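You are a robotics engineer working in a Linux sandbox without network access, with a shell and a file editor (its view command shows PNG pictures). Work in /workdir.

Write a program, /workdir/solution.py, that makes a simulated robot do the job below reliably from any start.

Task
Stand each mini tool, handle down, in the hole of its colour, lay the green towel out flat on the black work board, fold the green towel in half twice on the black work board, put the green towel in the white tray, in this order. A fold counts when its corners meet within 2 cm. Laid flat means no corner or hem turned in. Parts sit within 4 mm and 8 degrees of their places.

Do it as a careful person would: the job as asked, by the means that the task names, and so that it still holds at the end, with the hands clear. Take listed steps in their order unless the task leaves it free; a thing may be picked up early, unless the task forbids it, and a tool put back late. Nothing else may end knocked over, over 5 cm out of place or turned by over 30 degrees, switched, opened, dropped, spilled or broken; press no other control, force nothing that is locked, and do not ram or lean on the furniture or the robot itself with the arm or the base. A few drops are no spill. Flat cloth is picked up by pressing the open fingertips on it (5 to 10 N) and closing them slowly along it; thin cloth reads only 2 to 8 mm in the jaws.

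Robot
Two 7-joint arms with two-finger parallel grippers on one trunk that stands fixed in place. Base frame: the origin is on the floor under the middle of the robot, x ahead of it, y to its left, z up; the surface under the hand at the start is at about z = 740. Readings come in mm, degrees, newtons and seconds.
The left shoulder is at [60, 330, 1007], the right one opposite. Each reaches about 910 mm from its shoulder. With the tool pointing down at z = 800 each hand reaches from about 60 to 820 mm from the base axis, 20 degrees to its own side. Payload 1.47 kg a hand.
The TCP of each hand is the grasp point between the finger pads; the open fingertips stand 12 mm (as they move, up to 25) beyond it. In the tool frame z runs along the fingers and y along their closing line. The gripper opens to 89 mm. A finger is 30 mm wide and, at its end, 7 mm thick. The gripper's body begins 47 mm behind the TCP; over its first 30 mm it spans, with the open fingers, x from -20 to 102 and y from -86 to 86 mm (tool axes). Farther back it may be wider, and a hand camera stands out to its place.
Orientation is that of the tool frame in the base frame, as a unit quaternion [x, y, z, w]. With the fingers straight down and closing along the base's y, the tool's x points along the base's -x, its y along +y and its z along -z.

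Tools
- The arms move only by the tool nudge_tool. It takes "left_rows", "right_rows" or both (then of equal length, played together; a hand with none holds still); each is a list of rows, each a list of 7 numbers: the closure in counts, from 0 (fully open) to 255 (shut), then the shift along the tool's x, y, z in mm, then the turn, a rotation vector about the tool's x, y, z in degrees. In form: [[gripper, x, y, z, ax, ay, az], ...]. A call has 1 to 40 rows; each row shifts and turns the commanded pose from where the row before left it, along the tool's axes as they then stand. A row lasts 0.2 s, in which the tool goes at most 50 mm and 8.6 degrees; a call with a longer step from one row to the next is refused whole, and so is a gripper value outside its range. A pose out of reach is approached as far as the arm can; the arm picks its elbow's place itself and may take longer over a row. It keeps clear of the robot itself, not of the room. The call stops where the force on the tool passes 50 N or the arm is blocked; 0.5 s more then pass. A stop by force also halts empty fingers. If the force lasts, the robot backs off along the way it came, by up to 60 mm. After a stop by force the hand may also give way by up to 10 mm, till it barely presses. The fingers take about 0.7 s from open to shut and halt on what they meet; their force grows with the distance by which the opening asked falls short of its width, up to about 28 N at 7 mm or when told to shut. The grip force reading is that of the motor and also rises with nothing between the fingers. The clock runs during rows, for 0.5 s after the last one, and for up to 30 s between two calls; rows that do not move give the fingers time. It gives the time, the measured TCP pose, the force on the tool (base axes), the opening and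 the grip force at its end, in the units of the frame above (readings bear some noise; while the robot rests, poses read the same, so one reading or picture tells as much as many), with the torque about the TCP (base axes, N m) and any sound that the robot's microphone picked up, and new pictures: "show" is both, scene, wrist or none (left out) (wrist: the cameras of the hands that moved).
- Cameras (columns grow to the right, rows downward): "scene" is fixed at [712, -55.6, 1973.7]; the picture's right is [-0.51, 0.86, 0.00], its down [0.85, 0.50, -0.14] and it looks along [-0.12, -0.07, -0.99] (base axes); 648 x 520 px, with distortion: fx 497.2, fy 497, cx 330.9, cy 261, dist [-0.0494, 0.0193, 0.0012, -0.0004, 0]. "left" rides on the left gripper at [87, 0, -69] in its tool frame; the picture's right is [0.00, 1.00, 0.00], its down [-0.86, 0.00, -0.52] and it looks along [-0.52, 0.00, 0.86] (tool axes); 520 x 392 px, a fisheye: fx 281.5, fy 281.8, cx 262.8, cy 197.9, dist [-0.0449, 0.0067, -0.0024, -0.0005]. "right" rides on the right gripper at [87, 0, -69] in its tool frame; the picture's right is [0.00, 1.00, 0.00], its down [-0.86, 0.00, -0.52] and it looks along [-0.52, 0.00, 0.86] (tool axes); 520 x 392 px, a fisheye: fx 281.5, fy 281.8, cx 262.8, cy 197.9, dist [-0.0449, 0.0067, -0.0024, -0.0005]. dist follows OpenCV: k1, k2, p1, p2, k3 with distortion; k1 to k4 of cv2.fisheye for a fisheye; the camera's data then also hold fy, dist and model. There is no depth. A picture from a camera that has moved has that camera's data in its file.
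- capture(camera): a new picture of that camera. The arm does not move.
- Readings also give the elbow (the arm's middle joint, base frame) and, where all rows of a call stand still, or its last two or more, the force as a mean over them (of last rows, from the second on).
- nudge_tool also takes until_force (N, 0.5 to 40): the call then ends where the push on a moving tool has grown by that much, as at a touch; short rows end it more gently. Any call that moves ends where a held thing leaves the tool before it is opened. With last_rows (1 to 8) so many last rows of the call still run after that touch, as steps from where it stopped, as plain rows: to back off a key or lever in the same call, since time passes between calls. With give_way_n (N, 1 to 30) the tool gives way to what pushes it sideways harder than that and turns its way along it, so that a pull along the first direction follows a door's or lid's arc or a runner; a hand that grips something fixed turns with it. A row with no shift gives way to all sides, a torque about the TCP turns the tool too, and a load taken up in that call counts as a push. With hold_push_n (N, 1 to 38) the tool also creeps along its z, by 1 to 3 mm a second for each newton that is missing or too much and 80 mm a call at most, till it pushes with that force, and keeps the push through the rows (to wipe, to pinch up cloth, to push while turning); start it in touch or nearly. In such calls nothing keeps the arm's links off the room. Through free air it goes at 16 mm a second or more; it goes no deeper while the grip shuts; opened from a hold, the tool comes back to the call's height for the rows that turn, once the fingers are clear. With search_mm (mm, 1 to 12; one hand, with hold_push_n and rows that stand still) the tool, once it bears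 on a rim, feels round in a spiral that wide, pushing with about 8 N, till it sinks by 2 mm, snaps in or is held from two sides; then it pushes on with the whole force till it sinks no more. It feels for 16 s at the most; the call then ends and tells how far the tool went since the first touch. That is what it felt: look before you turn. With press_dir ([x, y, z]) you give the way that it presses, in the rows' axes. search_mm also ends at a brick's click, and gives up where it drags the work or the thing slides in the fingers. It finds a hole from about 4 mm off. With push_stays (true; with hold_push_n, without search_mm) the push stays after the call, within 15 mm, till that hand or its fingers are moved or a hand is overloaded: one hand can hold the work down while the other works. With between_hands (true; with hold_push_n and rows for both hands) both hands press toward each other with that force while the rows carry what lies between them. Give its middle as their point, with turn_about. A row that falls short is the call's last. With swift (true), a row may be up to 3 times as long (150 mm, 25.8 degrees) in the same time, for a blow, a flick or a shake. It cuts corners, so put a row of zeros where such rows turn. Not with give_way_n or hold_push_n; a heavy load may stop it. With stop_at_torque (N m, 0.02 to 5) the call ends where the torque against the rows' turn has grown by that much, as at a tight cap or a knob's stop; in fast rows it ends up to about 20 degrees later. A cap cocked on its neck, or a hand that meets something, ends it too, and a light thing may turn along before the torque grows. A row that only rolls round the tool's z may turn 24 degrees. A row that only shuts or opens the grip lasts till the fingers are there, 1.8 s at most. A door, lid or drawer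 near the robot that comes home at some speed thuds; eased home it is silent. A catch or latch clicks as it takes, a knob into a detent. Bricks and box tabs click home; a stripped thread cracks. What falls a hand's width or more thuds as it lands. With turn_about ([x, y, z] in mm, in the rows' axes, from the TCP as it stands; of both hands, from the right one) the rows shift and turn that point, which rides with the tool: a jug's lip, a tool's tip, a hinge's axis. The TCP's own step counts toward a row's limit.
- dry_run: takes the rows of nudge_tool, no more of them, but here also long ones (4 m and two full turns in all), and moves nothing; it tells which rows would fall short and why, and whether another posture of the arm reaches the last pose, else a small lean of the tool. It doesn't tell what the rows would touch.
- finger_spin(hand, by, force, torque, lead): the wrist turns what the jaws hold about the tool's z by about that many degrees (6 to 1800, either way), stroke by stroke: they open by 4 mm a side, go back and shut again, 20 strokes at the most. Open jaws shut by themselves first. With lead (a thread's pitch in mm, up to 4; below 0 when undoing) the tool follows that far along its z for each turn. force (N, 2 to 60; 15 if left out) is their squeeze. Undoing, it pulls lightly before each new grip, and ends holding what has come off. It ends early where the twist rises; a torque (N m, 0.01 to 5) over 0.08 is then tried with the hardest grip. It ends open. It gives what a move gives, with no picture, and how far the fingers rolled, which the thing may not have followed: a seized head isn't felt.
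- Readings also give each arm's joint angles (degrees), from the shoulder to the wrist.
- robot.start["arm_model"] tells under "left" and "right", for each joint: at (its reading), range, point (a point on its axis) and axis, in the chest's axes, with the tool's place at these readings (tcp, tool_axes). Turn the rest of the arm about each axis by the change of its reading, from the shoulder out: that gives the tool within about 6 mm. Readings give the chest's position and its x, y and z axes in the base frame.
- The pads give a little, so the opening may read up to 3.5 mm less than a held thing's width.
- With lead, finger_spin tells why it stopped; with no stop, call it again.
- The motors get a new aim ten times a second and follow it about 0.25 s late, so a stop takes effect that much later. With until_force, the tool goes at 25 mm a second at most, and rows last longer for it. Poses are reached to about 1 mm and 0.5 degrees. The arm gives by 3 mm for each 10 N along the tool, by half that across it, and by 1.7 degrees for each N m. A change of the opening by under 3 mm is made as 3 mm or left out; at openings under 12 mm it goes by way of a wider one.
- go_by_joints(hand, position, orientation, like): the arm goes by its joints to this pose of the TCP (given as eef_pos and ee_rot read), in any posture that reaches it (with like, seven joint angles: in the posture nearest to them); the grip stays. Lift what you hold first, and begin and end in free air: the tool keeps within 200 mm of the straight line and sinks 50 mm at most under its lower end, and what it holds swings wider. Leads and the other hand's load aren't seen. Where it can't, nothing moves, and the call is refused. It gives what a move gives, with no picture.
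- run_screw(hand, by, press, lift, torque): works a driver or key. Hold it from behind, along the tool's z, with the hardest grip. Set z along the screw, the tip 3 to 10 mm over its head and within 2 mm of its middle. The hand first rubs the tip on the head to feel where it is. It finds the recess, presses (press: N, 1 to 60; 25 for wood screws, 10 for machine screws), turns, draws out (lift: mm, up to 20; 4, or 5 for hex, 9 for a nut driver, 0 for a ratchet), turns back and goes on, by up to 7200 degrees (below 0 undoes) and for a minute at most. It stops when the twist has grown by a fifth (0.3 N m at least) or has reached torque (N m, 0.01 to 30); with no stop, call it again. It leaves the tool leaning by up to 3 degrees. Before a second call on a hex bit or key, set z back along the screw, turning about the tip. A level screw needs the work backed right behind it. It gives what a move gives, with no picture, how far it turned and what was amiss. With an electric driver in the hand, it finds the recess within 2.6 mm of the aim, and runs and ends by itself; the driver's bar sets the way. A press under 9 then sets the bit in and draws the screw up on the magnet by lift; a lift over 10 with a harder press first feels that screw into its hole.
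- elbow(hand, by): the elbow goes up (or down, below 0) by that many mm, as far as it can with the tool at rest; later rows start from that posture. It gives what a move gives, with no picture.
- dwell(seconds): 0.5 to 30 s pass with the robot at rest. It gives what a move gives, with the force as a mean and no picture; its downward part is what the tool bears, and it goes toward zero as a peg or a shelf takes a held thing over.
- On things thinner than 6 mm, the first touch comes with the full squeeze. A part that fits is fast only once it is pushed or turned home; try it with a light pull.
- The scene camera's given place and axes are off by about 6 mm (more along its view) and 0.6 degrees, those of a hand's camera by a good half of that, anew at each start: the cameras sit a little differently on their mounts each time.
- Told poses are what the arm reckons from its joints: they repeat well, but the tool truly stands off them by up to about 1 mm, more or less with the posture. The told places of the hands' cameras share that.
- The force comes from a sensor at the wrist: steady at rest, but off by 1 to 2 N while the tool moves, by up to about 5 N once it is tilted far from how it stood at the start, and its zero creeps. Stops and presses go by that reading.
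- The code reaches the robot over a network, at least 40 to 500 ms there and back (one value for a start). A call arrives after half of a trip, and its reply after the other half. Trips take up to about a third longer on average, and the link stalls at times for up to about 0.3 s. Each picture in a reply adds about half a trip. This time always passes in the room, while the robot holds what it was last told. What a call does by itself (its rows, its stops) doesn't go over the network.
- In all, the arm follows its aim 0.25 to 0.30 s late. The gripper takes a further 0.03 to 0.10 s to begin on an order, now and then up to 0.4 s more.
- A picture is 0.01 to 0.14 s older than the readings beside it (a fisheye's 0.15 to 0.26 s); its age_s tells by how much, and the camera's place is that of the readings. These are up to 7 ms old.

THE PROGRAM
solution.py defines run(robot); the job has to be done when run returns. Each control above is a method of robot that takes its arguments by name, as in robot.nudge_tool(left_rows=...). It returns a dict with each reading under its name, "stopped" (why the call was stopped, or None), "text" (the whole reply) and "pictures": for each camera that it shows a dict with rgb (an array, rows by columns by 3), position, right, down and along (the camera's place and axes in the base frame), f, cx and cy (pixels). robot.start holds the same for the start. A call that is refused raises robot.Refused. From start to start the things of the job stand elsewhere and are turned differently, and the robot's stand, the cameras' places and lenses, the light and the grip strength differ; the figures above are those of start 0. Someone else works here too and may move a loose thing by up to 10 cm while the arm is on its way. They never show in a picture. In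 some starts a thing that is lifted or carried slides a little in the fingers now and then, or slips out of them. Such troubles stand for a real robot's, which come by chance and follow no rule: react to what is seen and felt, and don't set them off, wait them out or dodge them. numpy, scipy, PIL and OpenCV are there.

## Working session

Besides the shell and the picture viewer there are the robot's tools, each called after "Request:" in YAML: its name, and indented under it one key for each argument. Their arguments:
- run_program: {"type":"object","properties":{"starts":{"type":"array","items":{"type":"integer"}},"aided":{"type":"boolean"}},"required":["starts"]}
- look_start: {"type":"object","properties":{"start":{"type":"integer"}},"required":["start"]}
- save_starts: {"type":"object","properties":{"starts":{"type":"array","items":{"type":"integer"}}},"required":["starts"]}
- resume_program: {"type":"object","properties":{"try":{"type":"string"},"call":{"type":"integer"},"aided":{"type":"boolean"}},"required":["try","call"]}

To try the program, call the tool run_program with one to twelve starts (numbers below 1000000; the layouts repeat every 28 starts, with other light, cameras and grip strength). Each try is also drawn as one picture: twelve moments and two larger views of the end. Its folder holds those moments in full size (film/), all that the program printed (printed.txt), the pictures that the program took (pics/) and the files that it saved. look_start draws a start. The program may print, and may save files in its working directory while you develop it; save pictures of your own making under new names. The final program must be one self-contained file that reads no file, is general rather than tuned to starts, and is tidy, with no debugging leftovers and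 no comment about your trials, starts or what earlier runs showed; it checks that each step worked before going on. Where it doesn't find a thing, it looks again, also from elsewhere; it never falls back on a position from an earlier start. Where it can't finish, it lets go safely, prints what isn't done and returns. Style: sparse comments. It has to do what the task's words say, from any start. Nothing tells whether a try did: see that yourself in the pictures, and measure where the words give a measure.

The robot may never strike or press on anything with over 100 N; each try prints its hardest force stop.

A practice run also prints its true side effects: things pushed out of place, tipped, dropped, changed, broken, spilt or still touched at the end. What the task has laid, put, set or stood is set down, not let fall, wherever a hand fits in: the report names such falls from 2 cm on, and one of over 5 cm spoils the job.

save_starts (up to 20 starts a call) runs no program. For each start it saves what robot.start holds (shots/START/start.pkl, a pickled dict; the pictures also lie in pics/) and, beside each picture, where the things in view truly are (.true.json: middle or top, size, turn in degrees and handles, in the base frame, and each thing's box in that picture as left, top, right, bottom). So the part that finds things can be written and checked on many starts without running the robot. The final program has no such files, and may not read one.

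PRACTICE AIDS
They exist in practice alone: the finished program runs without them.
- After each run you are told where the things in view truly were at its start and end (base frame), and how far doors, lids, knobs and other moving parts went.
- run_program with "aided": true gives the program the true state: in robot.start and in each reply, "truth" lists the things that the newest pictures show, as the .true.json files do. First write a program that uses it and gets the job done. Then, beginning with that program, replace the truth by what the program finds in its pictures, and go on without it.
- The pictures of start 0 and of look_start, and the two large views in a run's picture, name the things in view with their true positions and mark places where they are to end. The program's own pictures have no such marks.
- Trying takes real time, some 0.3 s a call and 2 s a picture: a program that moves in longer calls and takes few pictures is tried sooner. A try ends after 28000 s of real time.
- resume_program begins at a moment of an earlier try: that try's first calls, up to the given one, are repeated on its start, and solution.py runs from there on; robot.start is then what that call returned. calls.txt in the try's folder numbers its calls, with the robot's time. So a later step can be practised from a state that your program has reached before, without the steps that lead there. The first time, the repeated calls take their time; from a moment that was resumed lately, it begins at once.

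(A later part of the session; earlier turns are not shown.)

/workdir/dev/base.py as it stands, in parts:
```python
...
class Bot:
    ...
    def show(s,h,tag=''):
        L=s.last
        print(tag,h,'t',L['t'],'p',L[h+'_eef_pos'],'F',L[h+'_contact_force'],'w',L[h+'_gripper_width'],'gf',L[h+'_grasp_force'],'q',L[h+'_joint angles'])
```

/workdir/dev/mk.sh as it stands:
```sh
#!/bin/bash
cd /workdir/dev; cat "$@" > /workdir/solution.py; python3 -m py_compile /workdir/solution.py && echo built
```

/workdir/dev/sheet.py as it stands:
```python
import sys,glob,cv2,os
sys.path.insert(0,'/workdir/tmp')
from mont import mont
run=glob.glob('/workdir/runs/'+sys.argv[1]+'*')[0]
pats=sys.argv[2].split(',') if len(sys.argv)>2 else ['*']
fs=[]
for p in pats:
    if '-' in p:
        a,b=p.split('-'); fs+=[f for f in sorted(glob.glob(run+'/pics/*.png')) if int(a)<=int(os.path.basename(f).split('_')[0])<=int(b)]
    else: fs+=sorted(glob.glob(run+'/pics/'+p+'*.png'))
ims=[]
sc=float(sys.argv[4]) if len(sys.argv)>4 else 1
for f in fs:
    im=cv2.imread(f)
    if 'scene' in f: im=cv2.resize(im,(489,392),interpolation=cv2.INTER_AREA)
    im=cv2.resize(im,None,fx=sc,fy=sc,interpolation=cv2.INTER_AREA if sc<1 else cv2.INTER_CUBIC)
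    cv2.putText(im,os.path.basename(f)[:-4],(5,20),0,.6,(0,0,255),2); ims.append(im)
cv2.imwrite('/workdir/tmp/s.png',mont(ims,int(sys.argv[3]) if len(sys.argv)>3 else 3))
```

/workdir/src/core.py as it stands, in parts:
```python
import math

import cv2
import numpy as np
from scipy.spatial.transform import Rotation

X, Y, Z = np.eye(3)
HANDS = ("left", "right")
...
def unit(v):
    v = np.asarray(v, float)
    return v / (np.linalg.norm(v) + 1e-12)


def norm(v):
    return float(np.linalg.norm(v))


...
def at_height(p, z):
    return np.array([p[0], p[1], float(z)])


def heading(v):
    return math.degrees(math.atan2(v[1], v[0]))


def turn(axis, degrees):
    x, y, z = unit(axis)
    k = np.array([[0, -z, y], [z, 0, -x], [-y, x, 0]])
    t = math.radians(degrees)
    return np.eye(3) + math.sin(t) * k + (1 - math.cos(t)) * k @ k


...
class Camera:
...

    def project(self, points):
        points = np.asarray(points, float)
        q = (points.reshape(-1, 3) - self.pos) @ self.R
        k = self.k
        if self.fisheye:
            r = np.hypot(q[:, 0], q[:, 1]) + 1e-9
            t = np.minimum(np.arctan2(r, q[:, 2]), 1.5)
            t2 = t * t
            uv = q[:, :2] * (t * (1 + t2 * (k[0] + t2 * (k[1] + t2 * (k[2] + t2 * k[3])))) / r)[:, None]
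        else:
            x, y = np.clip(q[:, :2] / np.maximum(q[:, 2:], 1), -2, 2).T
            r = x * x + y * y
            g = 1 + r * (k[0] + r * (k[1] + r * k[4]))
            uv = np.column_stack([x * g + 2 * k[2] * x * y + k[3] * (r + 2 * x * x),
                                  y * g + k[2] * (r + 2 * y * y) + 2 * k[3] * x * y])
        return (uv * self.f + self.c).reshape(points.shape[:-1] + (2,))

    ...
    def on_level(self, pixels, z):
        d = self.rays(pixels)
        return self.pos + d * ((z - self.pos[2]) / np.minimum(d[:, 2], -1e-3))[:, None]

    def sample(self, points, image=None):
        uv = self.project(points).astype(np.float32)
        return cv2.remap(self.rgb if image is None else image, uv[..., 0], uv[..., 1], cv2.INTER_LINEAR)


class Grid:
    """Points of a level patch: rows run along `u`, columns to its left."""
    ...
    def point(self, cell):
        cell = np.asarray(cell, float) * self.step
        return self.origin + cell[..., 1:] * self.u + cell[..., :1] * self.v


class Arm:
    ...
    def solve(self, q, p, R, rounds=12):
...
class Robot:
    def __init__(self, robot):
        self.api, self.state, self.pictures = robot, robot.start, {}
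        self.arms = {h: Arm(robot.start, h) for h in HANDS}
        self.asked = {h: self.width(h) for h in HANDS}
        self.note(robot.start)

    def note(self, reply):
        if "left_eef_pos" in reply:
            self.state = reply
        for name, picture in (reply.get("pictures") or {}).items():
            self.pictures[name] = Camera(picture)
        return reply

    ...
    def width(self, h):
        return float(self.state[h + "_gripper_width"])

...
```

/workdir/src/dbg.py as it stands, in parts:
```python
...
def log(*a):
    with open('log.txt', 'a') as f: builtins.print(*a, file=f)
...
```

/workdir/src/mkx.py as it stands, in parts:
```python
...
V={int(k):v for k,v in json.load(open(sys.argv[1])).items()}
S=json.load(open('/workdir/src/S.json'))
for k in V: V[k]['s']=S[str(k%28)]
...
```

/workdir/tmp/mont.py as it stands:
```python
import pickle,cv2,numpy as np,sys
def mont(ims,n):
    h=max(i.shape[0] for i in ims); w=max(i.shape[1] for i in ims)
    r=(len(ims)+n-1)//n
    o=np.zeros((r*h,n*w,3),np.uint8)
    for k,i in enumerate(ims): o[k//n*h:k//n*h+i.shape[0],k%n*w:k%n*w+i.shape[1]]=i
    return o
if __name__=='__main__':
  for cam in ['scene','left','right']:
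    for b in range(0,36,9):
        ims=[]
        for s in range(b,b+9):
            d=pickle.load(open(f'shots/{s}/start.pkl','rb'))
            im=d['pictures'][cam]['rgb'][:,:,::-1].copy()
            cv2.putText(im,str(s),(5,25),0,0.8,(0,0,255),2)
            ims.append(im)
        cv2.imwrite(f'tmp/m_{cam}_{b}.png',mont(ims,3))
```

```bash
cd /workdir; cat > dev/tab2.py <<'EOF'
import sys,glob,re,ast,numpy as np
np.set_printoptions(precision=0,suppress=True,linewidth=200)
for d in sorted(sum([glob.glob(f'runs/{a}_*') for a in sys.argv[1:]],[])):
    L=open(d+'/log.txt').read().split('\n')
    C=lambda l: np.array(ast.literal_eval(l.split('true ')[1]),float)
    P=lambda l: [np.array(x.split(),float) for x in re.findall(r'p\[([^\]]*)\]',l)]
    try:
        i=[k for k,l in enumerate(L) if l.startswith('once')][0]
        c0=C(L[i]); pin=P([l for l in L[i:] if 'pinched' in l][0]); up=C([l for l in L[i:] if l.startswith(' up')][0])
        w=re.findall(r'w(\S+)',[l for l in L[i:] if 'raised' in l][0])
        laid=C([l for l in L[i:] if l.startswith(' laid')][0]); end=C([l for l in L[i:] if l.startswith('twice')][0])
    except Exception as e: continue
    m=lambda c:np.array([(c[0,1]+c[1,1])/2,(c[3,1]+c[2,1])/2])
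    g=lambda c:np.array([c[1,1]-c[0,1],c[2,1]-c[3,1]]); gx=lambda c:np.array([c[1,0]-c[0,0],c[2,0]-c[3,0]])
    print(d[5:],'hand-mid',pin[0][1]-m(c0),'right',round(pin[1][1]-m(c0).mean()),'x',round(pin[0][0]-c0[:2,0].mean()),'w',w,'| up 2*(mid-hand)',2*(m(up)-pin[0][1]),'laid',g(laid),'end',g(end),'skew',gx(end))
EOF
python3 dev/tab2.py 012 013
```

```text
012_start11 hand-mid [-6.  1.] right 0 x 17 w ['3.1', '2.7'] | up 2*(mid-hand) [12. -2.] laid [-34.  -2.] end [-29.  -3.] skew [11.  0.]
012_start13 hand-mid [-4.  0.] right -2 x 14 w ['3.6', '2.3'] | up 2*(mid-hand) [ 5. -1.] laid [-43. -28.] end [-36. -24.] skew [  5. -17.]
012_start18 hand-mid [-4.  0.] right -3 x 15 w ['3.6', '2.4'] | up 2*(mid-hand) [4. 1.] laid [-54. -32.] end [-50. -32.] skew [3. 0.]
012_start25 hand-mid [-5.  1.] right -1 x 15 w ['2.3', '2.3'] | up 2*(mid-hand) [ 1. 13.] laid [   3. -185.] end [   4. -186.] skew [ 20. -40.]
012_start39 hand-mid [-6.  0.] right -1 x 12 w ['3.7', '2.1'] | up 2*(mid-hand) [6. 5.] laid [-15. -11.] end [-16. -11.] skew [11. 14.]
012_start6 hand-mid [-4. -0.] right -1 x 13 w ['3.2', '2.3'] | up 2*(mid-hand) [1. 6.] laid [-16.  -5.] end [-18.  -5.] skew [ 9. 10.]
013_start11 hand-mid [-5.  9.] right -2 x 22 w ['2.3', '2.3'] | up 2*(mid-hand) [ -5. -42.] laid [   3. -150.] end [   4. -150.] skew [ 17. -22.]
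013_start13 hand-mid [-12.  23.] right 2 x 8 w ['2.1', '2.3'] | up 2*(mid-hand) [ 35. -55.] laid [ -35. -170.] end [ -35. -171.] skew [-41. -42.]
013_start18 hand-mid [-19.  24.] right -6 x 6 w ['2.4', '2.4'] | up 2*(mid-hand) [ 48. -28.] laid [-103.   -2.] end [-104.  -10.] skew [-39.  24.]
013_start25 hand-mid [5. 0.] right -1 x 10 w ['5.9', '2.0'] | up 2*(mid-hand) [1. 8.] laid [-11.  -4.] end [-13.  -4.] skew [24. 17.]
013_start46 hand-mid [2. 2.] right 6 x 8 w ['6.4', '4.8'] | up 2*(mid-hand) [ 3. 11.] laid [-12. -10.] end [-11. -10.] skew [-15. -24.]
013_start6 hand-mid [-2.  7.] right 5 x 13 w ['2.3', '2.0'] | up 2*(mid-hand) [  9. -13.] laid [ -24. -155.] end [ -24. -157.] skew [-17. -84.]
```

```bash
cd /workdir; for r in 012_start18 012_start13 012_start6 013_start46 013_start25; do echo == $r; awk '/^once/{f=1} f' runs/$r/log.txt | grep -E "once|raised|hang| over| laid" | head -5 | sed -E 's/F\[[^]]*\] //g; s/ +/ /g; s/, /,/g'| cut -c1-150; done; python3 dev/sheet.py 012_start18 23-37 4 0.75
```

```text
== 012_start18
once t 38.0 true [[460,13,751],[460,-287,754],[466,-291,750],[467,8,750]]
 raised l p[ 473.1 -139.8 794.2] w3.6 g28 | r p[ 656.4 -143.4 793.6] w2.4 g28
 hang t 60.2 true [[454,-130,769],[456,-171,776],[463,-151,770],[470,-146,763]]
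 over t 63.0 true [[502,-10,766],[502,-45,773],[514,-17,765],[513,-15,760]]
 laid t 67.1 true [[503,-116,751],[504,-170,750],[513,-150,750],[514,-118,750]]
== 012_start13
once t 47.2 true [[462,13,751],[461,-287,754],[468,-290,750],[469,8,750]]
 raised l p[ 473. -138.6 795.1] w3.6 g27 | r p[ 654.2 -141.7 791.3] w2.3 g28
 hang t 71.8 true [[465,-133,767],[461,-179,773],[457,-177,770],[476,-144,761]]
 over t 75.0 true [[512,-15,766],[504,-42,772],[500,-40,766],[521,-15,760]]
 laid t 79.8 true [[499,-124,751],[507,-167,750],[496,-154,750],[510,-126,750]]
== 012_start6
once t 37.4 true [[459,12,751],[460,-288,754],[464,-291,750],[468,8,750]]
 raised l p[ 470.7 -139.5 793.4] w3.2 g28 | r p[ 655.2 -140.4 793.5] w2.3 g11
 hang t 60.9 true [[451,-125,771],[460,-173,771],[464,-130,764],[455,-124,761]]
 over t 62.5 true [[501,-39,768],[513,-73,764],[518,-39,759],[508,-35,758]]
 laid t 66.3 true [[502,-119,753],[513,-135,750],[520,-117,750],[510,-112,750]]
== 013_start46
once t 45.5 true [[482,14,752],[478,-286,754],[446,-286,750],[453,13,750]]
 raised l p[ 487. -131.2 794. ] w6.4 g4 | r p[ 651.4 -132.3 792. ] w4.8 g28
 hang t 74.4 true [[493,-122,765],[469,-152,766],[443,-141,761],[466,-137,756]]
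 over t 76.3 true [[524,-6,764],[504,-35,764],[479,-16,760],[501,-14,754]]
 laid t 81.3 true [[520,-113,756],[505,-125,750],[475,-120,751],[499,-110,751]]
== 013_start25
once t 33.3 true [[485,69,752],[478,-232,754],[452,-225,750],[474,72,750]]
 raised l p[490. -74.3 794.2] w5.9 g5 | r p[653.3 -80.6 793.7] w2.0 g28
 hang t 55.5 true [[476,-73,768],[499,-97,764],[483,-90,760],[467,-91,759]]
 over t 58.1 true [[504,26,766],[522,7,761],[505,19,757],[494,22,756]]
 laid t 62.5 true [[506,-65,753],[530,-76,750],[512,-66,750],[494,-62,750]]
```

View /workdir/tmp/s.png

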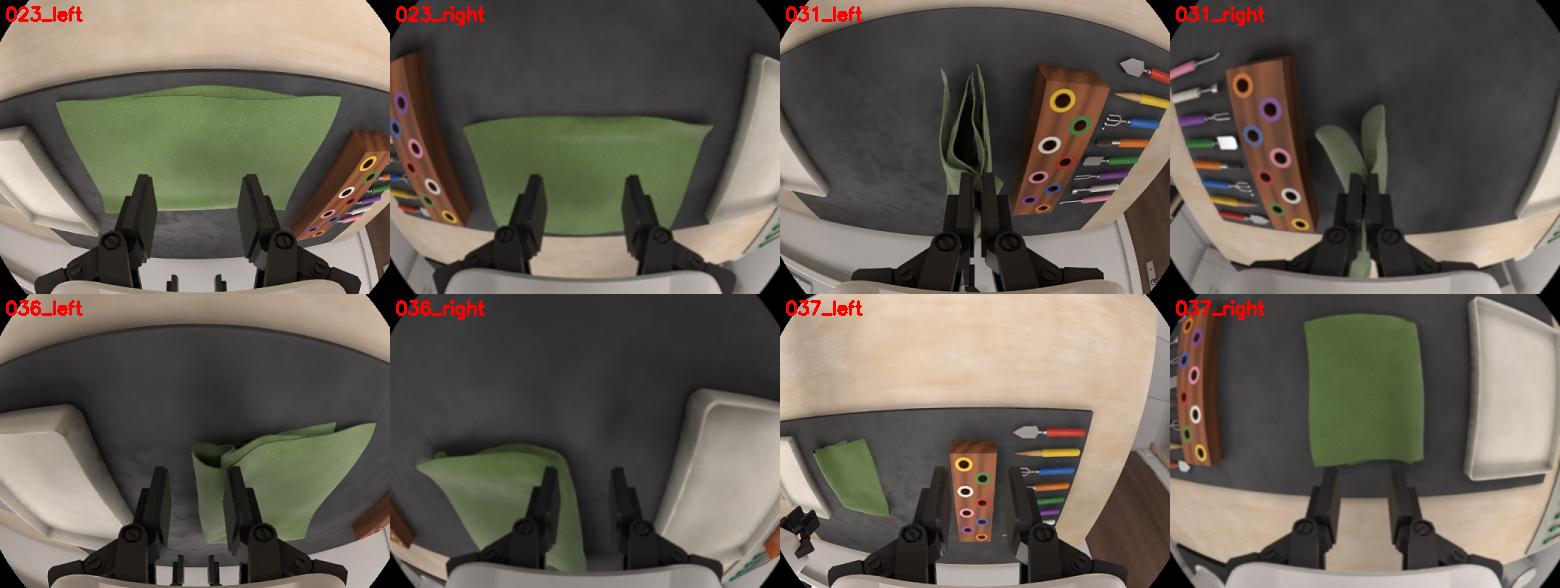

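```bash
cd /workdir; ls runs/015_start33/pics | grep png | tr '\n' ' '; python3 dev/sheet.py 015_start33 2-8,9-16,44-60 5 0.6
```

```text
000_left.png 000_right.png 000_scene.png 003_left.png 006_right.png 007_left.png 008_left.png 010_left.png 010_scene.png 011_left.png 015_left.png 017_right.png 021_left.png 022_left.png 027_left.png 028_right.png 033_left.png 034_left.png 039_left.png 040_right.png 045_left.png 046_left.png 051_left.png 052_right.png 058_left.png 059_left.png 063_left.png 065_right.png 070_left.png 071_left.png 075_left.png 077_right.png 080_left.png 082_left.png 082_scene.png 
```

View /workdir/tmp/s.png

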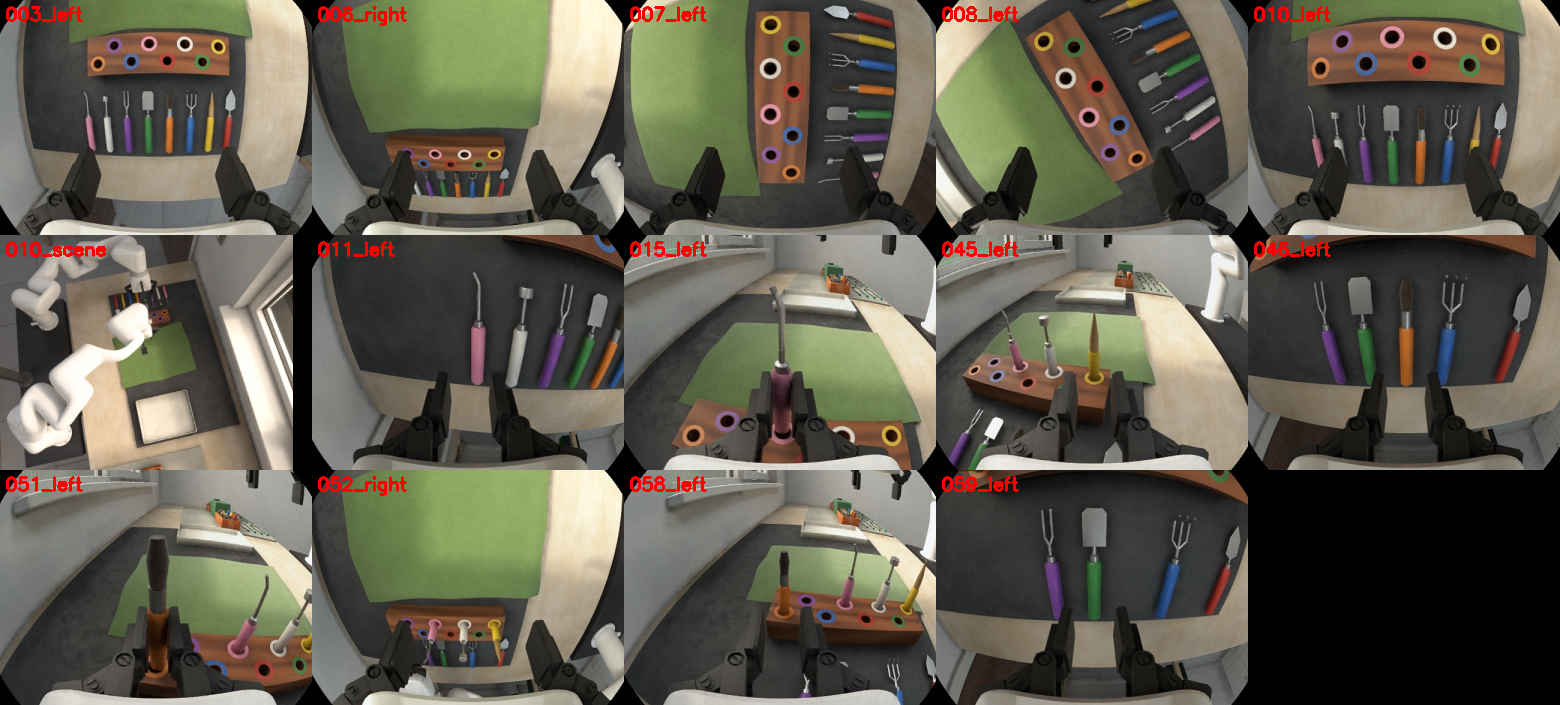

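```bash
cd /workdir; cat runs/015_start33/pics/007_left.json | tr -d ' \n' | cut -c1-600; echo; cat > dev/off.py <<'EOF'
import sys,json,glob,pickle,time,os
import numpy as np, cv2
np.set_printoptions(precision=1,suppress=True,linewidth=170)
def load(*files):
    g={}
    exec(''.join(open('/workdir/src/'+f).read() for f in files),g); return g
def pic(path):
    path=path.replace('.png','')
    j=json.load(open(path+'.json')); j['rgb']=cv2.imread(path+'.png')[...,::-1].copy(); return j
S=json.load(open('/workdir/src/S.json'))
EOF
python3 - <<'EOF'
import sys; sys.path.insert(0,'dev')
from off import *
globals().update(load('core.py'))
ims=[]
for f in ['003_left','007_left','010_left','006_right','045_left']:
    cam=Camera(pic('runs/015_start33/pics/'+f))
    g=Grid([640,193,789],45,140,0.4,Y); ims.append(cam.sample(g.points)[...,::-1])
im=np.vstack([np.hstack(ims[:2]),np.hstack(ims[2:4]),np.hstack([ims[4],ims[4]*0])]); cv2.imwrite('tmp/s.png',im)
cam=Camera(pic('runs/015_start33/pics/010_left'))
g=Grid([592,177,789],0,22,1,Y); print(cam.sample(g.points)[0].sum(1))
EOF
```

```text
{"position":[599.3,192.6,1020.8],"right":[0.0026,1.0,-0.0028],"down":[0.9658,-0.0018,0.2594],"along":[0.2594,-0.0034,-0.9658],"f":281.5,"cx":262.8,"cy":197.9,"fy":281.8,"dist":[-0.0449,0.0067,-0.0024,-0.0005],"model":"fisheye","age_s":0.221}

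[256 261 246 252 256 250 250 243 232 445 659 658 648 647 541 165  26   1   0   2   2  11  20  24  20  30  48  56  60  72  66  63 272 532 655 655 655 659 412 252 251 262
 265 255 250]
```

View /workdir/tmp/s.png

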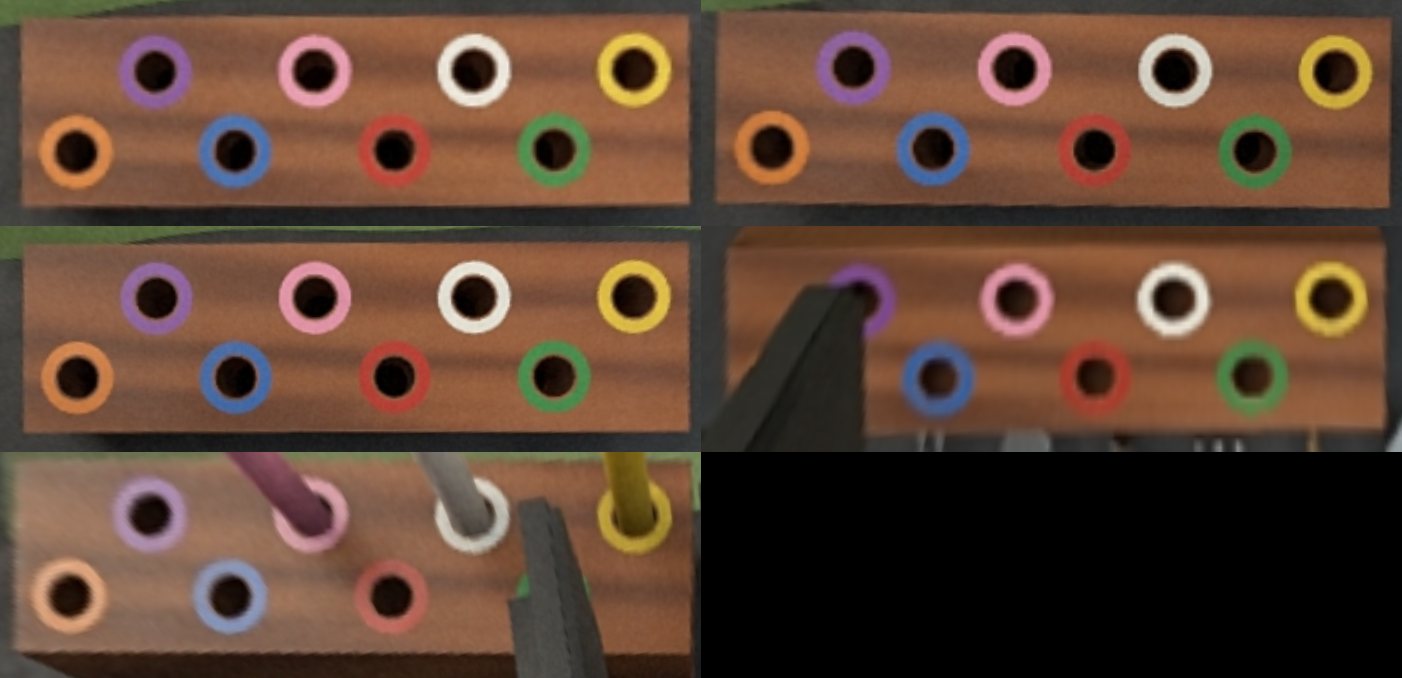

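```bash
cd /workdir/src; python3 - <<'EOF'
s=open('core.py').read()
s=s.replace("import math\n","import copy\nimport itertools\nimport math\n")
s=s.replace("from scipy.spatial.transform import Rotation\n","from scipy.optimize import least_squares\nfrom scipy.spatial.transform import Rotation\n")
s=s.replace('''    def project(self, points):''','''    def corrected(self, error):
        """This camera shifted (mm) and turned (degrees) along its own axes."""
        other = copy.copy(self)
        other.pos = self.pos + self.R @ error[:3]
        other.R = self.R @ Rotation.from_rotvec(error[3:], degrees=True).as_matrix()
        return other

    def project(self, points):''')
s=s.replace('''        self.asked = {h: self.width(h) for h in HANDS}
''','''        self.asked = {h: self.width(h) for h in HANDS}
        self.mount_error = {name: np.zeros(6) for name in (*HANDS, "scene")}
''')
s=s.replace("self.pictures[name] = Camera(picture)","self.pictures[name] = Camera(picture).corrected(self.mount_error[name])")
open('core.py','w').write(s)
EOF
cat > see_tools.py <<'EOF'


BOARD = 749.0
BLOCK_TOP, BLOCK_HALF = BOARD + 40, np.array([134.0, 38.0])
HOLES = np.array([[-112 + 32 * k, 16 if k % 2 else -16, 0] for k in range(8)], float)
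HOLE_DEPTH, RING_RADIUS = 32, 14.5
HANDLE_LENGTH, HANDLE_RADIUS = 80, 7


def tint(rgb):
    rgb = np.asarray(rgb, np.float32) + 2
    return rgb / rgb.sum(-1, keepdims=True)


def tint_gap(rgb, colour, pale=0.7):
    """Distance in tint to `colour`, which sheen may bleach and shade may deepen."""
    seen, wanted = tint(rgb) - 1 / 3, tint(colour) - 1 / 3
    strength = np.clip(seen @ wanted / (wanted @ wanted + 1e-9), pale, 1.6)
    return np.linalg.norm(seen - strength[..., None] * wanted, axis=-1)


def peaks(score, size, count):
    rows, cols = np.nonzero(score == cv2.dilate(score, np.ones((size, size), np.uint8)))
    order = np.argsort(-score[rows, cols])[:count]
    return np.column_stack([cols, rows])[order]


def trace_ring(cam, centre):
    """The ring's exact centre, the share of its rim that is seen, and its colour."""
    angles, radii = np.arange(36) * math.pi / 18, np.arange(11, 18.1, 0.25)
    out = np.column_stack([np.cos(angles), np.sin(angles), 0 * angles])
    for _ in range(3):
        rays = cam.sample(centre + out[:, None] * radii[:, None]).astype(np.float32)
        edge = np.linalg.norm(np.gradient(cv2.GaussianBlur(rays, (7, 1), 0), axis=1), axis=-1)
        miss = radii[edge.argmax(1)] - RING_RADIUS
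        shift = np.zeros(3)
        for tolerance in (3, 1.5, 1):
            good = (abs(miss - out @ shift) < tolerance) & (edge.max(1) > 1)
            shift = np.linalg.solve(out[good].T @ out[good] + 0.2 * np.eye(3), out[good].T @ miss[good])
        centre = centre + shift
    return centre, good.mean(), np.median(rays[good, 3], axis=0) if good.any() else np.zeros(3)


def find_rings(cam, around, half):
    grid = Grid(at_height(around, BLOCK_TOP), half, half, 1.5)
    image = np.sqrt(cam.sample(grid.points).astype(np.float32))
    gx, gy = cv2.Sobel(image, -1, 1, 0), cv2.Sobel(image, -1, 0, 1)
    xx, yy, xy = (gx * gx).sum(-1), (gy * gy).sum(-1), (gx * gy).sum(-1)
    y, x = np.mgrid[-12:13, -12:13] * grid.step
    r, angle = np.hypot(x, y), np.arctan2(y, x)
    rims = np.exp(-(r - RING_RADIUS) ** 2 / 2) + np.exp(-(r - 8.5) ** 2 / 2)
    score = (cv2.filter2D((xx - yy) / (xx + yy + 20), -1, rims * np.cos(2 * angle))
             + cv2.filter2D(2 * xy / (xx + yy + 20), -1, rims * np.sin(2 * angle)))
    rings = [trace_ring(cam, grid.point(cell)) for cell in peaks(score, 13, 16)]
    return [(centre, colour) for centre, share, colour in rings if share > 0.6]


def fit_pose(model, seen):
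    a, b = model - model.mean(0), seen - seen.mean(0)
    R = turn(Z, math.degrees(math.atan2(np.cross(a, b)[:, 2].sum(), (a * b).sum())))
    return seen.mean(0) - R @ model.mean(0), R


class Block:
    def __init__(self, centre, R, rings):
        self.centre, self.R, self.rings = centre, R, rings
        self.holes = centre + HOLES @ R.T

    def clearance(self, point):
        return float((abs((point - self.centre) @ self.R)[:2] - BLOCK_HALF).max())


def find_block(cam, around, half, colours=None):
    """The block that fits most rings; with `colours`, only rings of the hole's colour count."""
    rings = find_rings(cam, around, half)
    if len(rings) < 3:
        return None
    centres = np.array([centre for centre, _ in rings])
    fits = np.ones((8, len(rings)), bool)
    if colours is not None:
        gaps = np.array([tint_gap([colour for _, colour in rings], c, 0.4) for c in colours])
        fits = gaps < gaps.min(0) + 0.03
    best = {}
    for i, j in itertools.combinations(range(len(rings)), 2):
        apart = norm(centres[i] - centres[j])
        for k, m in itertools.permutations(range(8), 2):
            if fits[k, i] and fits[m, j] and abs(norm(HOLES[k] - HOLES[m]) - apart) < 2 + apart / 30:
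                centre, R = fit_pose(HOLES[[k, m]], centres[[i, j]])
                if colours is not None or R[0, 0] > 0:
                    near = np.linalg.norm((centre + HOLES @ R.T)[:, None] - centres, axis=-1) < 5
                    best = max(best, dict(zip(*np.nonzero(near & fits))), key=len)
    if len(best) < (7 if colours is None else 3):
        return None
    return Block(*fit_pose(HOLES[list(best)], centres[list(best.values())]), {k: rings[i] for k, i in best.items()})


def calibrate(views):
    """Mount errors that make all (hand, camera, block) views agree, and the block they then show."""
    marks = [(HANDS.index(h), cam, HOLES[list(block.rings)], cam.project([c for c, _ in block.rings.values()]))
             for h, cam, block in views]
    spread = np.tile([3, 3, 3, 0.4, 0.4, 0.4], 2)

    def misses(x):
        centre, R = x[12:15], turn(Z, x[15])
        seen = [cam.corrected(x[6 * k:6 * k + 6]).on_level(pixels, centre[2]) - centre - holes @ R.T
                for k, cam, holes, pixels in marks]
        return np.r_[np.concatenate(seen)[:, :2].ravel(), x[:12] / spread, centre[2] - BLOCK_TOP]

    first = views[0][2]
    x = least_squares(misses, np.r_[np.zeros(12), first.centre, heading(first.R[:, 0])], loss="soft_l1").x
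    return dict(zip(HANDS, (x[:6], x[6:12]))), Block(at_height(x[12:14], BLOCK_TOP), turn(Z, x[15]), first.rings)


def handle_likeness(image, colours, k):
    gaps = np.array([tint_gap(image, c) for c in colours])
    light = image.astype(np.float32).max(-1)
    least = 0.5 if np.ptp(tint(colours[k])) < 0.1 else 0.25
    bright = np.clip((light / colours[k].max() - least) / 0.1 + 0.5, 0, 1)
    return (bright * np.clip(2 - gaps[k] / 0.04, 0, 1) * (gaps[k] < gaps.min(0) + 0.01)).astype(np.float32)


def find_handle(cam, colours, k, around, half, z=BOARD + HANDLE_RADIUS):
    """Middle of the lying handle of colour `k` and its direction toward the tool's head, or None."""
    grid = Grid(at_height(around, z), half, half, 2)
    like = handle_likeness(cam.sample(grid.points), colours, k)
    y, x = np.mgrid[-24:25, -24:25] * grid.step
    best = (0, None, None)
    for angle in np.radians(np.arange(0, 180, 7.5)):
        along, across = abs(y * math.cos(angle) + x * math.sin(angle)), abs(x * math.cos(angle) - y * math.sin(angle))
        bar, beside = (along < 40) & (across < 5.5), (along < 40) & (abs(across - 13) < 3)
        _, score, _, cell = cv2.minMaxLoc(cv2.filter2D(like, -1, bar / bar.sum() - 1.5 * beside / beside.sum()))
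        if score > best[0]:
            best = (score, grid.point(cell), grid.u * math.cos(angle) + grid.v * math.sin(angle))
    score, middle, axis = best
    if score < 0.45:
        return None
    for _ in range(3):
        patch = Grid(middle, 70, 11, 1, axis)
        like = handle_likeness(cam.sample(patch.points), colours, k)
        full = np.clip(like.sum(1) / 9, 0, 1)
        first = int(np.convolve(full, np.ones(HANDLE_LENGTH), "valid").argmax())
        rows = np.arange(first, first + HANDLE_LENGTH)
        sides = (like[rows] @ np.arange(23)) / (like[rows].sum(1) + 1e-6)
        slope, offset = np.polyfit(rows - rows.mean(), sides, 1, w=full[rows] + 1e-3)
        middle, axis = patch.point([offset, np.average(rows, weights=full[rows] + 1e-3)]), unit(patch.u + slope * patch.v)
    image = np.sqrt(cam.sample(Grid(middle, 82, 19, 1, axis).points).astype(np.float32))
    left, right = image[:, :3].mean(1, keepdims=True), image[:, -3:].mean(1, keepdims=True)
    ridge = np.minimum(abs(image - left).sum(-1), abs(image - right).sum(-1))[:, 12:-12].max(1)
    return middle, axis if np.median(ridge[-38:]) > np.median(ridge[:38]) else -axis
EOF
cat > ../dev/tv1.py <<'EOF'
import sys; sys.path.insert(0,'/workdir/dev')
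from off import *
globals().update(load('core.py','see_tools.py'))
XS=[529,661,749,485,793,573,705,617]
for st in (33,40,42):
    d=f'/workdir/runs/015_start{st}/pics/'; s=S[str(st%28)]
    fs=sorted(glob.glob(d+'*.png')); L=[f for f in fs if 'left' in f][1:]; Rr=[f for f in fs if 'right' in f][1:]
    t=time.time(); cam=Camera(pic(L[0])); b=find_block(cam,[640,100],300); col=np.array([b.rings[k][1] for k in range(8)])
    print(st,b.centre,heading(b.R[:,0]),len(b.rings),'%.2fs'%(time.time()-t)); 
    if st==33: print(col.tolist())
    views=[('left',cam,b)]
    for h,f in [('left',L[1]),('left',L[2]),('left',L[3]),('left',L[6]),('right',Rr[0])]:
        c=Camera(pic(f)); bb=find_block(c,b.centre,200,col); print(' ',os.path.basename(f),None if bb is None else (bb.centre[:2],round(heading(bb.R[:,0]),1),len(bb.rings)))
        if bb: views.append((h,c,bb))
    e,B=calibrate(views); print(' cal',e['left'].round(2).tolist(),e['right'].round(2).tolist(),B.centre,round(heading(B.R[:,0]),2))
    out=[]
    for f in L[4:]:
        c=Camera(pic(f)).corrected(e['left']); bb=find_block(c,b.centre,200,col); out.append('-' if bb is None else '%.1f,%.1f/%d'%(*(bb.centre-B.centre)[:2],len(bb.rings)))
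    print(' track',' '.join(out))
    c=cam.corrected(e['left']); t=time.time()
    print(' handles',[(lambda r: None if r is None else (round(r[0][0]-XS[k],1),round(r[0][1]-260-s,1),round(heading(r[1]))))(find_handle(c,col,k,[640,200+s],260)) for k in range(8)].__repr__().replace('np.float64',''),'%.2fs'%(time.time()-t))
    for f in L[4::3]:
        c=Camera(pic(f)).corrected(e['left']); k=int(np.argmin([abs(x-c.pos[0]-20) for x in XS]))
        r=find_handle(c,col,k,[XS[k],260+s],140); print('   ',k,None if r is None else (r[0][:2]-[XS[k],260+s],round(heading(r[1]),1)),end='')
    print()
EOF
python3 ../dev/tv1.py
```

```text
33 [638.3 192.2 789. ] 0.24777879815180687 8 0.08s
[[231.5, 199.0, 76.0], [80.0, 145.0, 80.0], [234.0, 229.5, 218.5], [189.0, 70.0, 57.0], [232.0, 158.0, 177.0], [75.0, 115.0, 176.5], [144.0, 96.0, 160.0], [217.0, 136.5, 75.5]]
  007_left.png (array([638.9, 191.7]), -0.5, 8)
  008_left.png (array([636.9, 191.5]), -0.1, 8)
  010_left.png (array([638.1, 192.4]), 0.2, 8)
  021_left.png (array([637.4, 188.9]), -0.0, 6)
  006_right.png (array([638.5, 193.2]), 0.3, 7)
 cal [0.6, 0.73, -2.17, 0.1, -0.07, 0.23] [1.28, -0.84, -7.21, -0.01, 0.1, 0.29] [637.5 192.  789. ] -0.25
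 track - 1.4,1.1/4 -0.3,-2.1/6 - 3.2,1.2/5 2.7,-0.7/6 - 3.2,1.1/6 3.2,-2.2/7 - 2.3,0.3/5 -3.4,-2.0/8 - 1.8,1.0/6 1.7,-3.1/8 - 2.1,1.4/3 0.4,-2.9/8 0.3,4.2/7
 handles [((-2.9), (-3.5), -90), ((-2.0), (-0.5), -90), ((-1.4), (-1.5), -90), ((-2.9), (-2.4), -91), ((-1.6), (-2.5), -89), ((-2.6), (-0.5), -90), ((-2.0), (-1.5), -90), ((-2.3), (-0.5), -90)] 1.21s
    4 (array([-1.5, -1.5]), -90.1)    2 (array([-1.8, -1.5]), -90.0)    0 (array([-1.7, -8.5]), -90.2)    7 (array([-107.1, -143. ]), 7.2)    1 (array([-1.6, -0.5]), -90.0)    3 (array([-1.6,  2.5]), -90.2)    1 None
40 [634.9 -12.  789. ] 0.29302899051082304 8 0.08s
  007_left.png (array([634.1,  -5.2]), 0.3, 8)
  008_left.png (array([635.3,  -5.2]), 0.2, 7)
  009_left.png (array([635.5,  -4.5]), 0.2, 8)
  021_left.png None
  006_right.png (array([640.4,  -6.3]), -0.0, 7)
 cal [-3.47, -0.12, 9.83, -0.31, -0.32, 0.07] [-0.23, 0.81, 3.33, -0.04, 0.03, -0.04] [639.9  -6.4 789. ] 0.07
 track - -0.6,0.8/5 2.3,0.5/6 - 4.0,1.9/5 1.0,-0.4/6 - 2.7,0.6/5 4.4,-1.3/7 - 1.1,3.0/4 0.7,1.9/6 - 0.5,1.8/6 -1.0,0.9/8 - 3.5,0.8/4 2.2,0.6/7 -0.7,-0.9/7
 handles [((-0.3), (-29.5), 91), ((0.2), (1.5), -90), ((0.5), (0.5), -90), ((-0.6), (2.5), -90), ((0.7), (0.5), -90), ((-0.6), (0.5), -90), ((0.2), (0.5), -90), ((-0.1), (1.5), -90)] 1.39s
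    4 (array([2.1, 4.5]), -89.7)    2 (array([-1.1,  3.5]), -89.9)    5 (array([0.5, 1.5]), -92.1)    2 (array([-139.9,   85.2]), 98.7)    7 (array([1.3, 5.4]), 87.1)    0 None    1 (array([-0.4,  0.5]), -90.1)
42 [639.8 -10.9 789. ] -2.10021063550619 8 0.08s
  007_left.png (array([637. , -11.1]), -2.2, 8)
  008_left.png (array([638.4, -11.1]), -2.1, 8)
  009_left.png (array([638.7, -10.9]), -2.1, 8)
  020_left.png (array([636.9, -11.4]), -2.5, 7)
  006_right.png (array([638.2, -10. ]), -1.8, 7)
 cal [0.66, 1.11, 2.18, 0.12, -0.01, 0.66] [0.4, 1.09, 0.4, -0.16, 0.15, 0.63] [637.6  -9.5 789. ] -2.83
 track - 1.6,0.4/3 -0.2,-1.5/7 - 4.0,-0.2/5 1.3,-1.9/7 - 4.4,0.8/7 1.8,-2.0/7 - - 0.4,0.8/7 - 0.5,4.2/5 -0.3,1.6/7 - 4.3,3.1/4 -0.2,3.4/5 0.6,2.1/7
 handles [((0.4), (-29.5), 91), ((0.8), (1.5), -90), ((1.4), (0.5), -90), ((0.6), (2.7), -90), ((1.6), (-0.5), -90), ((0.2), (2.5), -90), ((1.0), (0.5), -90), ((0.8), (2.5), -90)] 1.37s
    4 (array([-1.2,  2.5]), -90.6)    2 (array([-1.5,  2.5]), -90.5)    0 (array([ -1.2, -24.5]), 89.6)    6 (array([-0.9,  1.5]), -90.5)    5 (array([-1. ,  2.5]), -90.5)    3 (array([0.3, 4.5]), -90.3)    1 (array([0.9, 0.5]), -90.4)
```

```bash
cd /workdir; python3 - <<'EOF'
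import sys; sys.path.insert(0,'/workdir/dev')
from off import *
globals().update(load('core.py','see_tools.py'))
np.set_printoptions(precision=2)
XS=[529,661,749,485,793,573,705,617]
for st in (33,40,42):
    d=f'/workdir/runs/015_start{st}/pics/'; s=S[str(st%28)]
    L=[f for f in sorted(glob.glob(d+'*.png')) if 'left' in f][1:]
    cam=Camera(pic(L[0])); b=find_block(cam,[640,100],300); col=np.array([b.rings[k][1] for k in range(8)])
    dy=b.centre[1]-93-s; dx=b.centre[0]-640
    def stren(rgb,c):
        a,w=tint(rgb)-1/3,tint(c)-1/3; k=a@w/(w@w); return '%.2f/%.3f/%.2f'%(k,norm(a-k*w),rgb.max()/c.max())
    f=lambda x,y,z=756: np.median(cam.sample(Grid([x+dx,y+s+dy,z],8,3,1,Y).points).reshape(-1,3),0)
    print(st,[stren(f(XS[k],260),col[k]) for k in range(8)],'tip',stren(f(529,208),col[0]),'block',stren(f(600,93,789),col[7]),stren(f(600,93,789),col[3]),'table',stren(f(600,340,740),col[2]),'board',stren(f(850,260,749),col[2]),'towel',stren(f(640,-30,750),col[1]))
EOF
```

```text
33 ['1.11/0.001/0.89', '1.08/0.010/0.90', '0.70/0.002/0.85', '1.04/0.001/0.93', '1.04/0.006/0.86', '1.18/0.002/0.96', '1.28/0.023/0.91', '1.25/0.001/0.94'] tip 0.55/0.028/0.79 block 0.81/0.015/0.71 0.56/0.051/0.82 table 2.83/0.004/0.75 board -0.43/0.007/0.23 towel 0.58/0.073/0.92
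40 ['1.22/0.004/0.81', '1.14/0.028/0.94', '0.21/0.004/0.87', '1.12/0.006/0.73', '0.95/0.019/0.84', '1.30/0.014/1.07', '1.24/0.030/1.08', '1.18/0.009/1.12'] tip 0.68/0.035/0.60 block 0.77/0.010/0.81 0.60/0.054/0.85 table 1.96/0.003/0.80 board -0.53/0.005/0.26 towel 0.59/0.051/0.09
42 ['1.18/0.001/0.88', '1.17/0.025/1.02', '0.49/0.004/0.96', '1.02/0.001/0.93', '0.96/0.008/0.94', '0.97/0.005/1.09', '1.00/0.014/1.15', '0.93/0.002/1.05'] tip 0.60/0.031/0.76 block 0.62/0.021/0.70 0.55/0.044/0.81 table 2.60/0.004/0.87 board -0.53/0.008/0.30 towel 0.00/0.000/0.00
```

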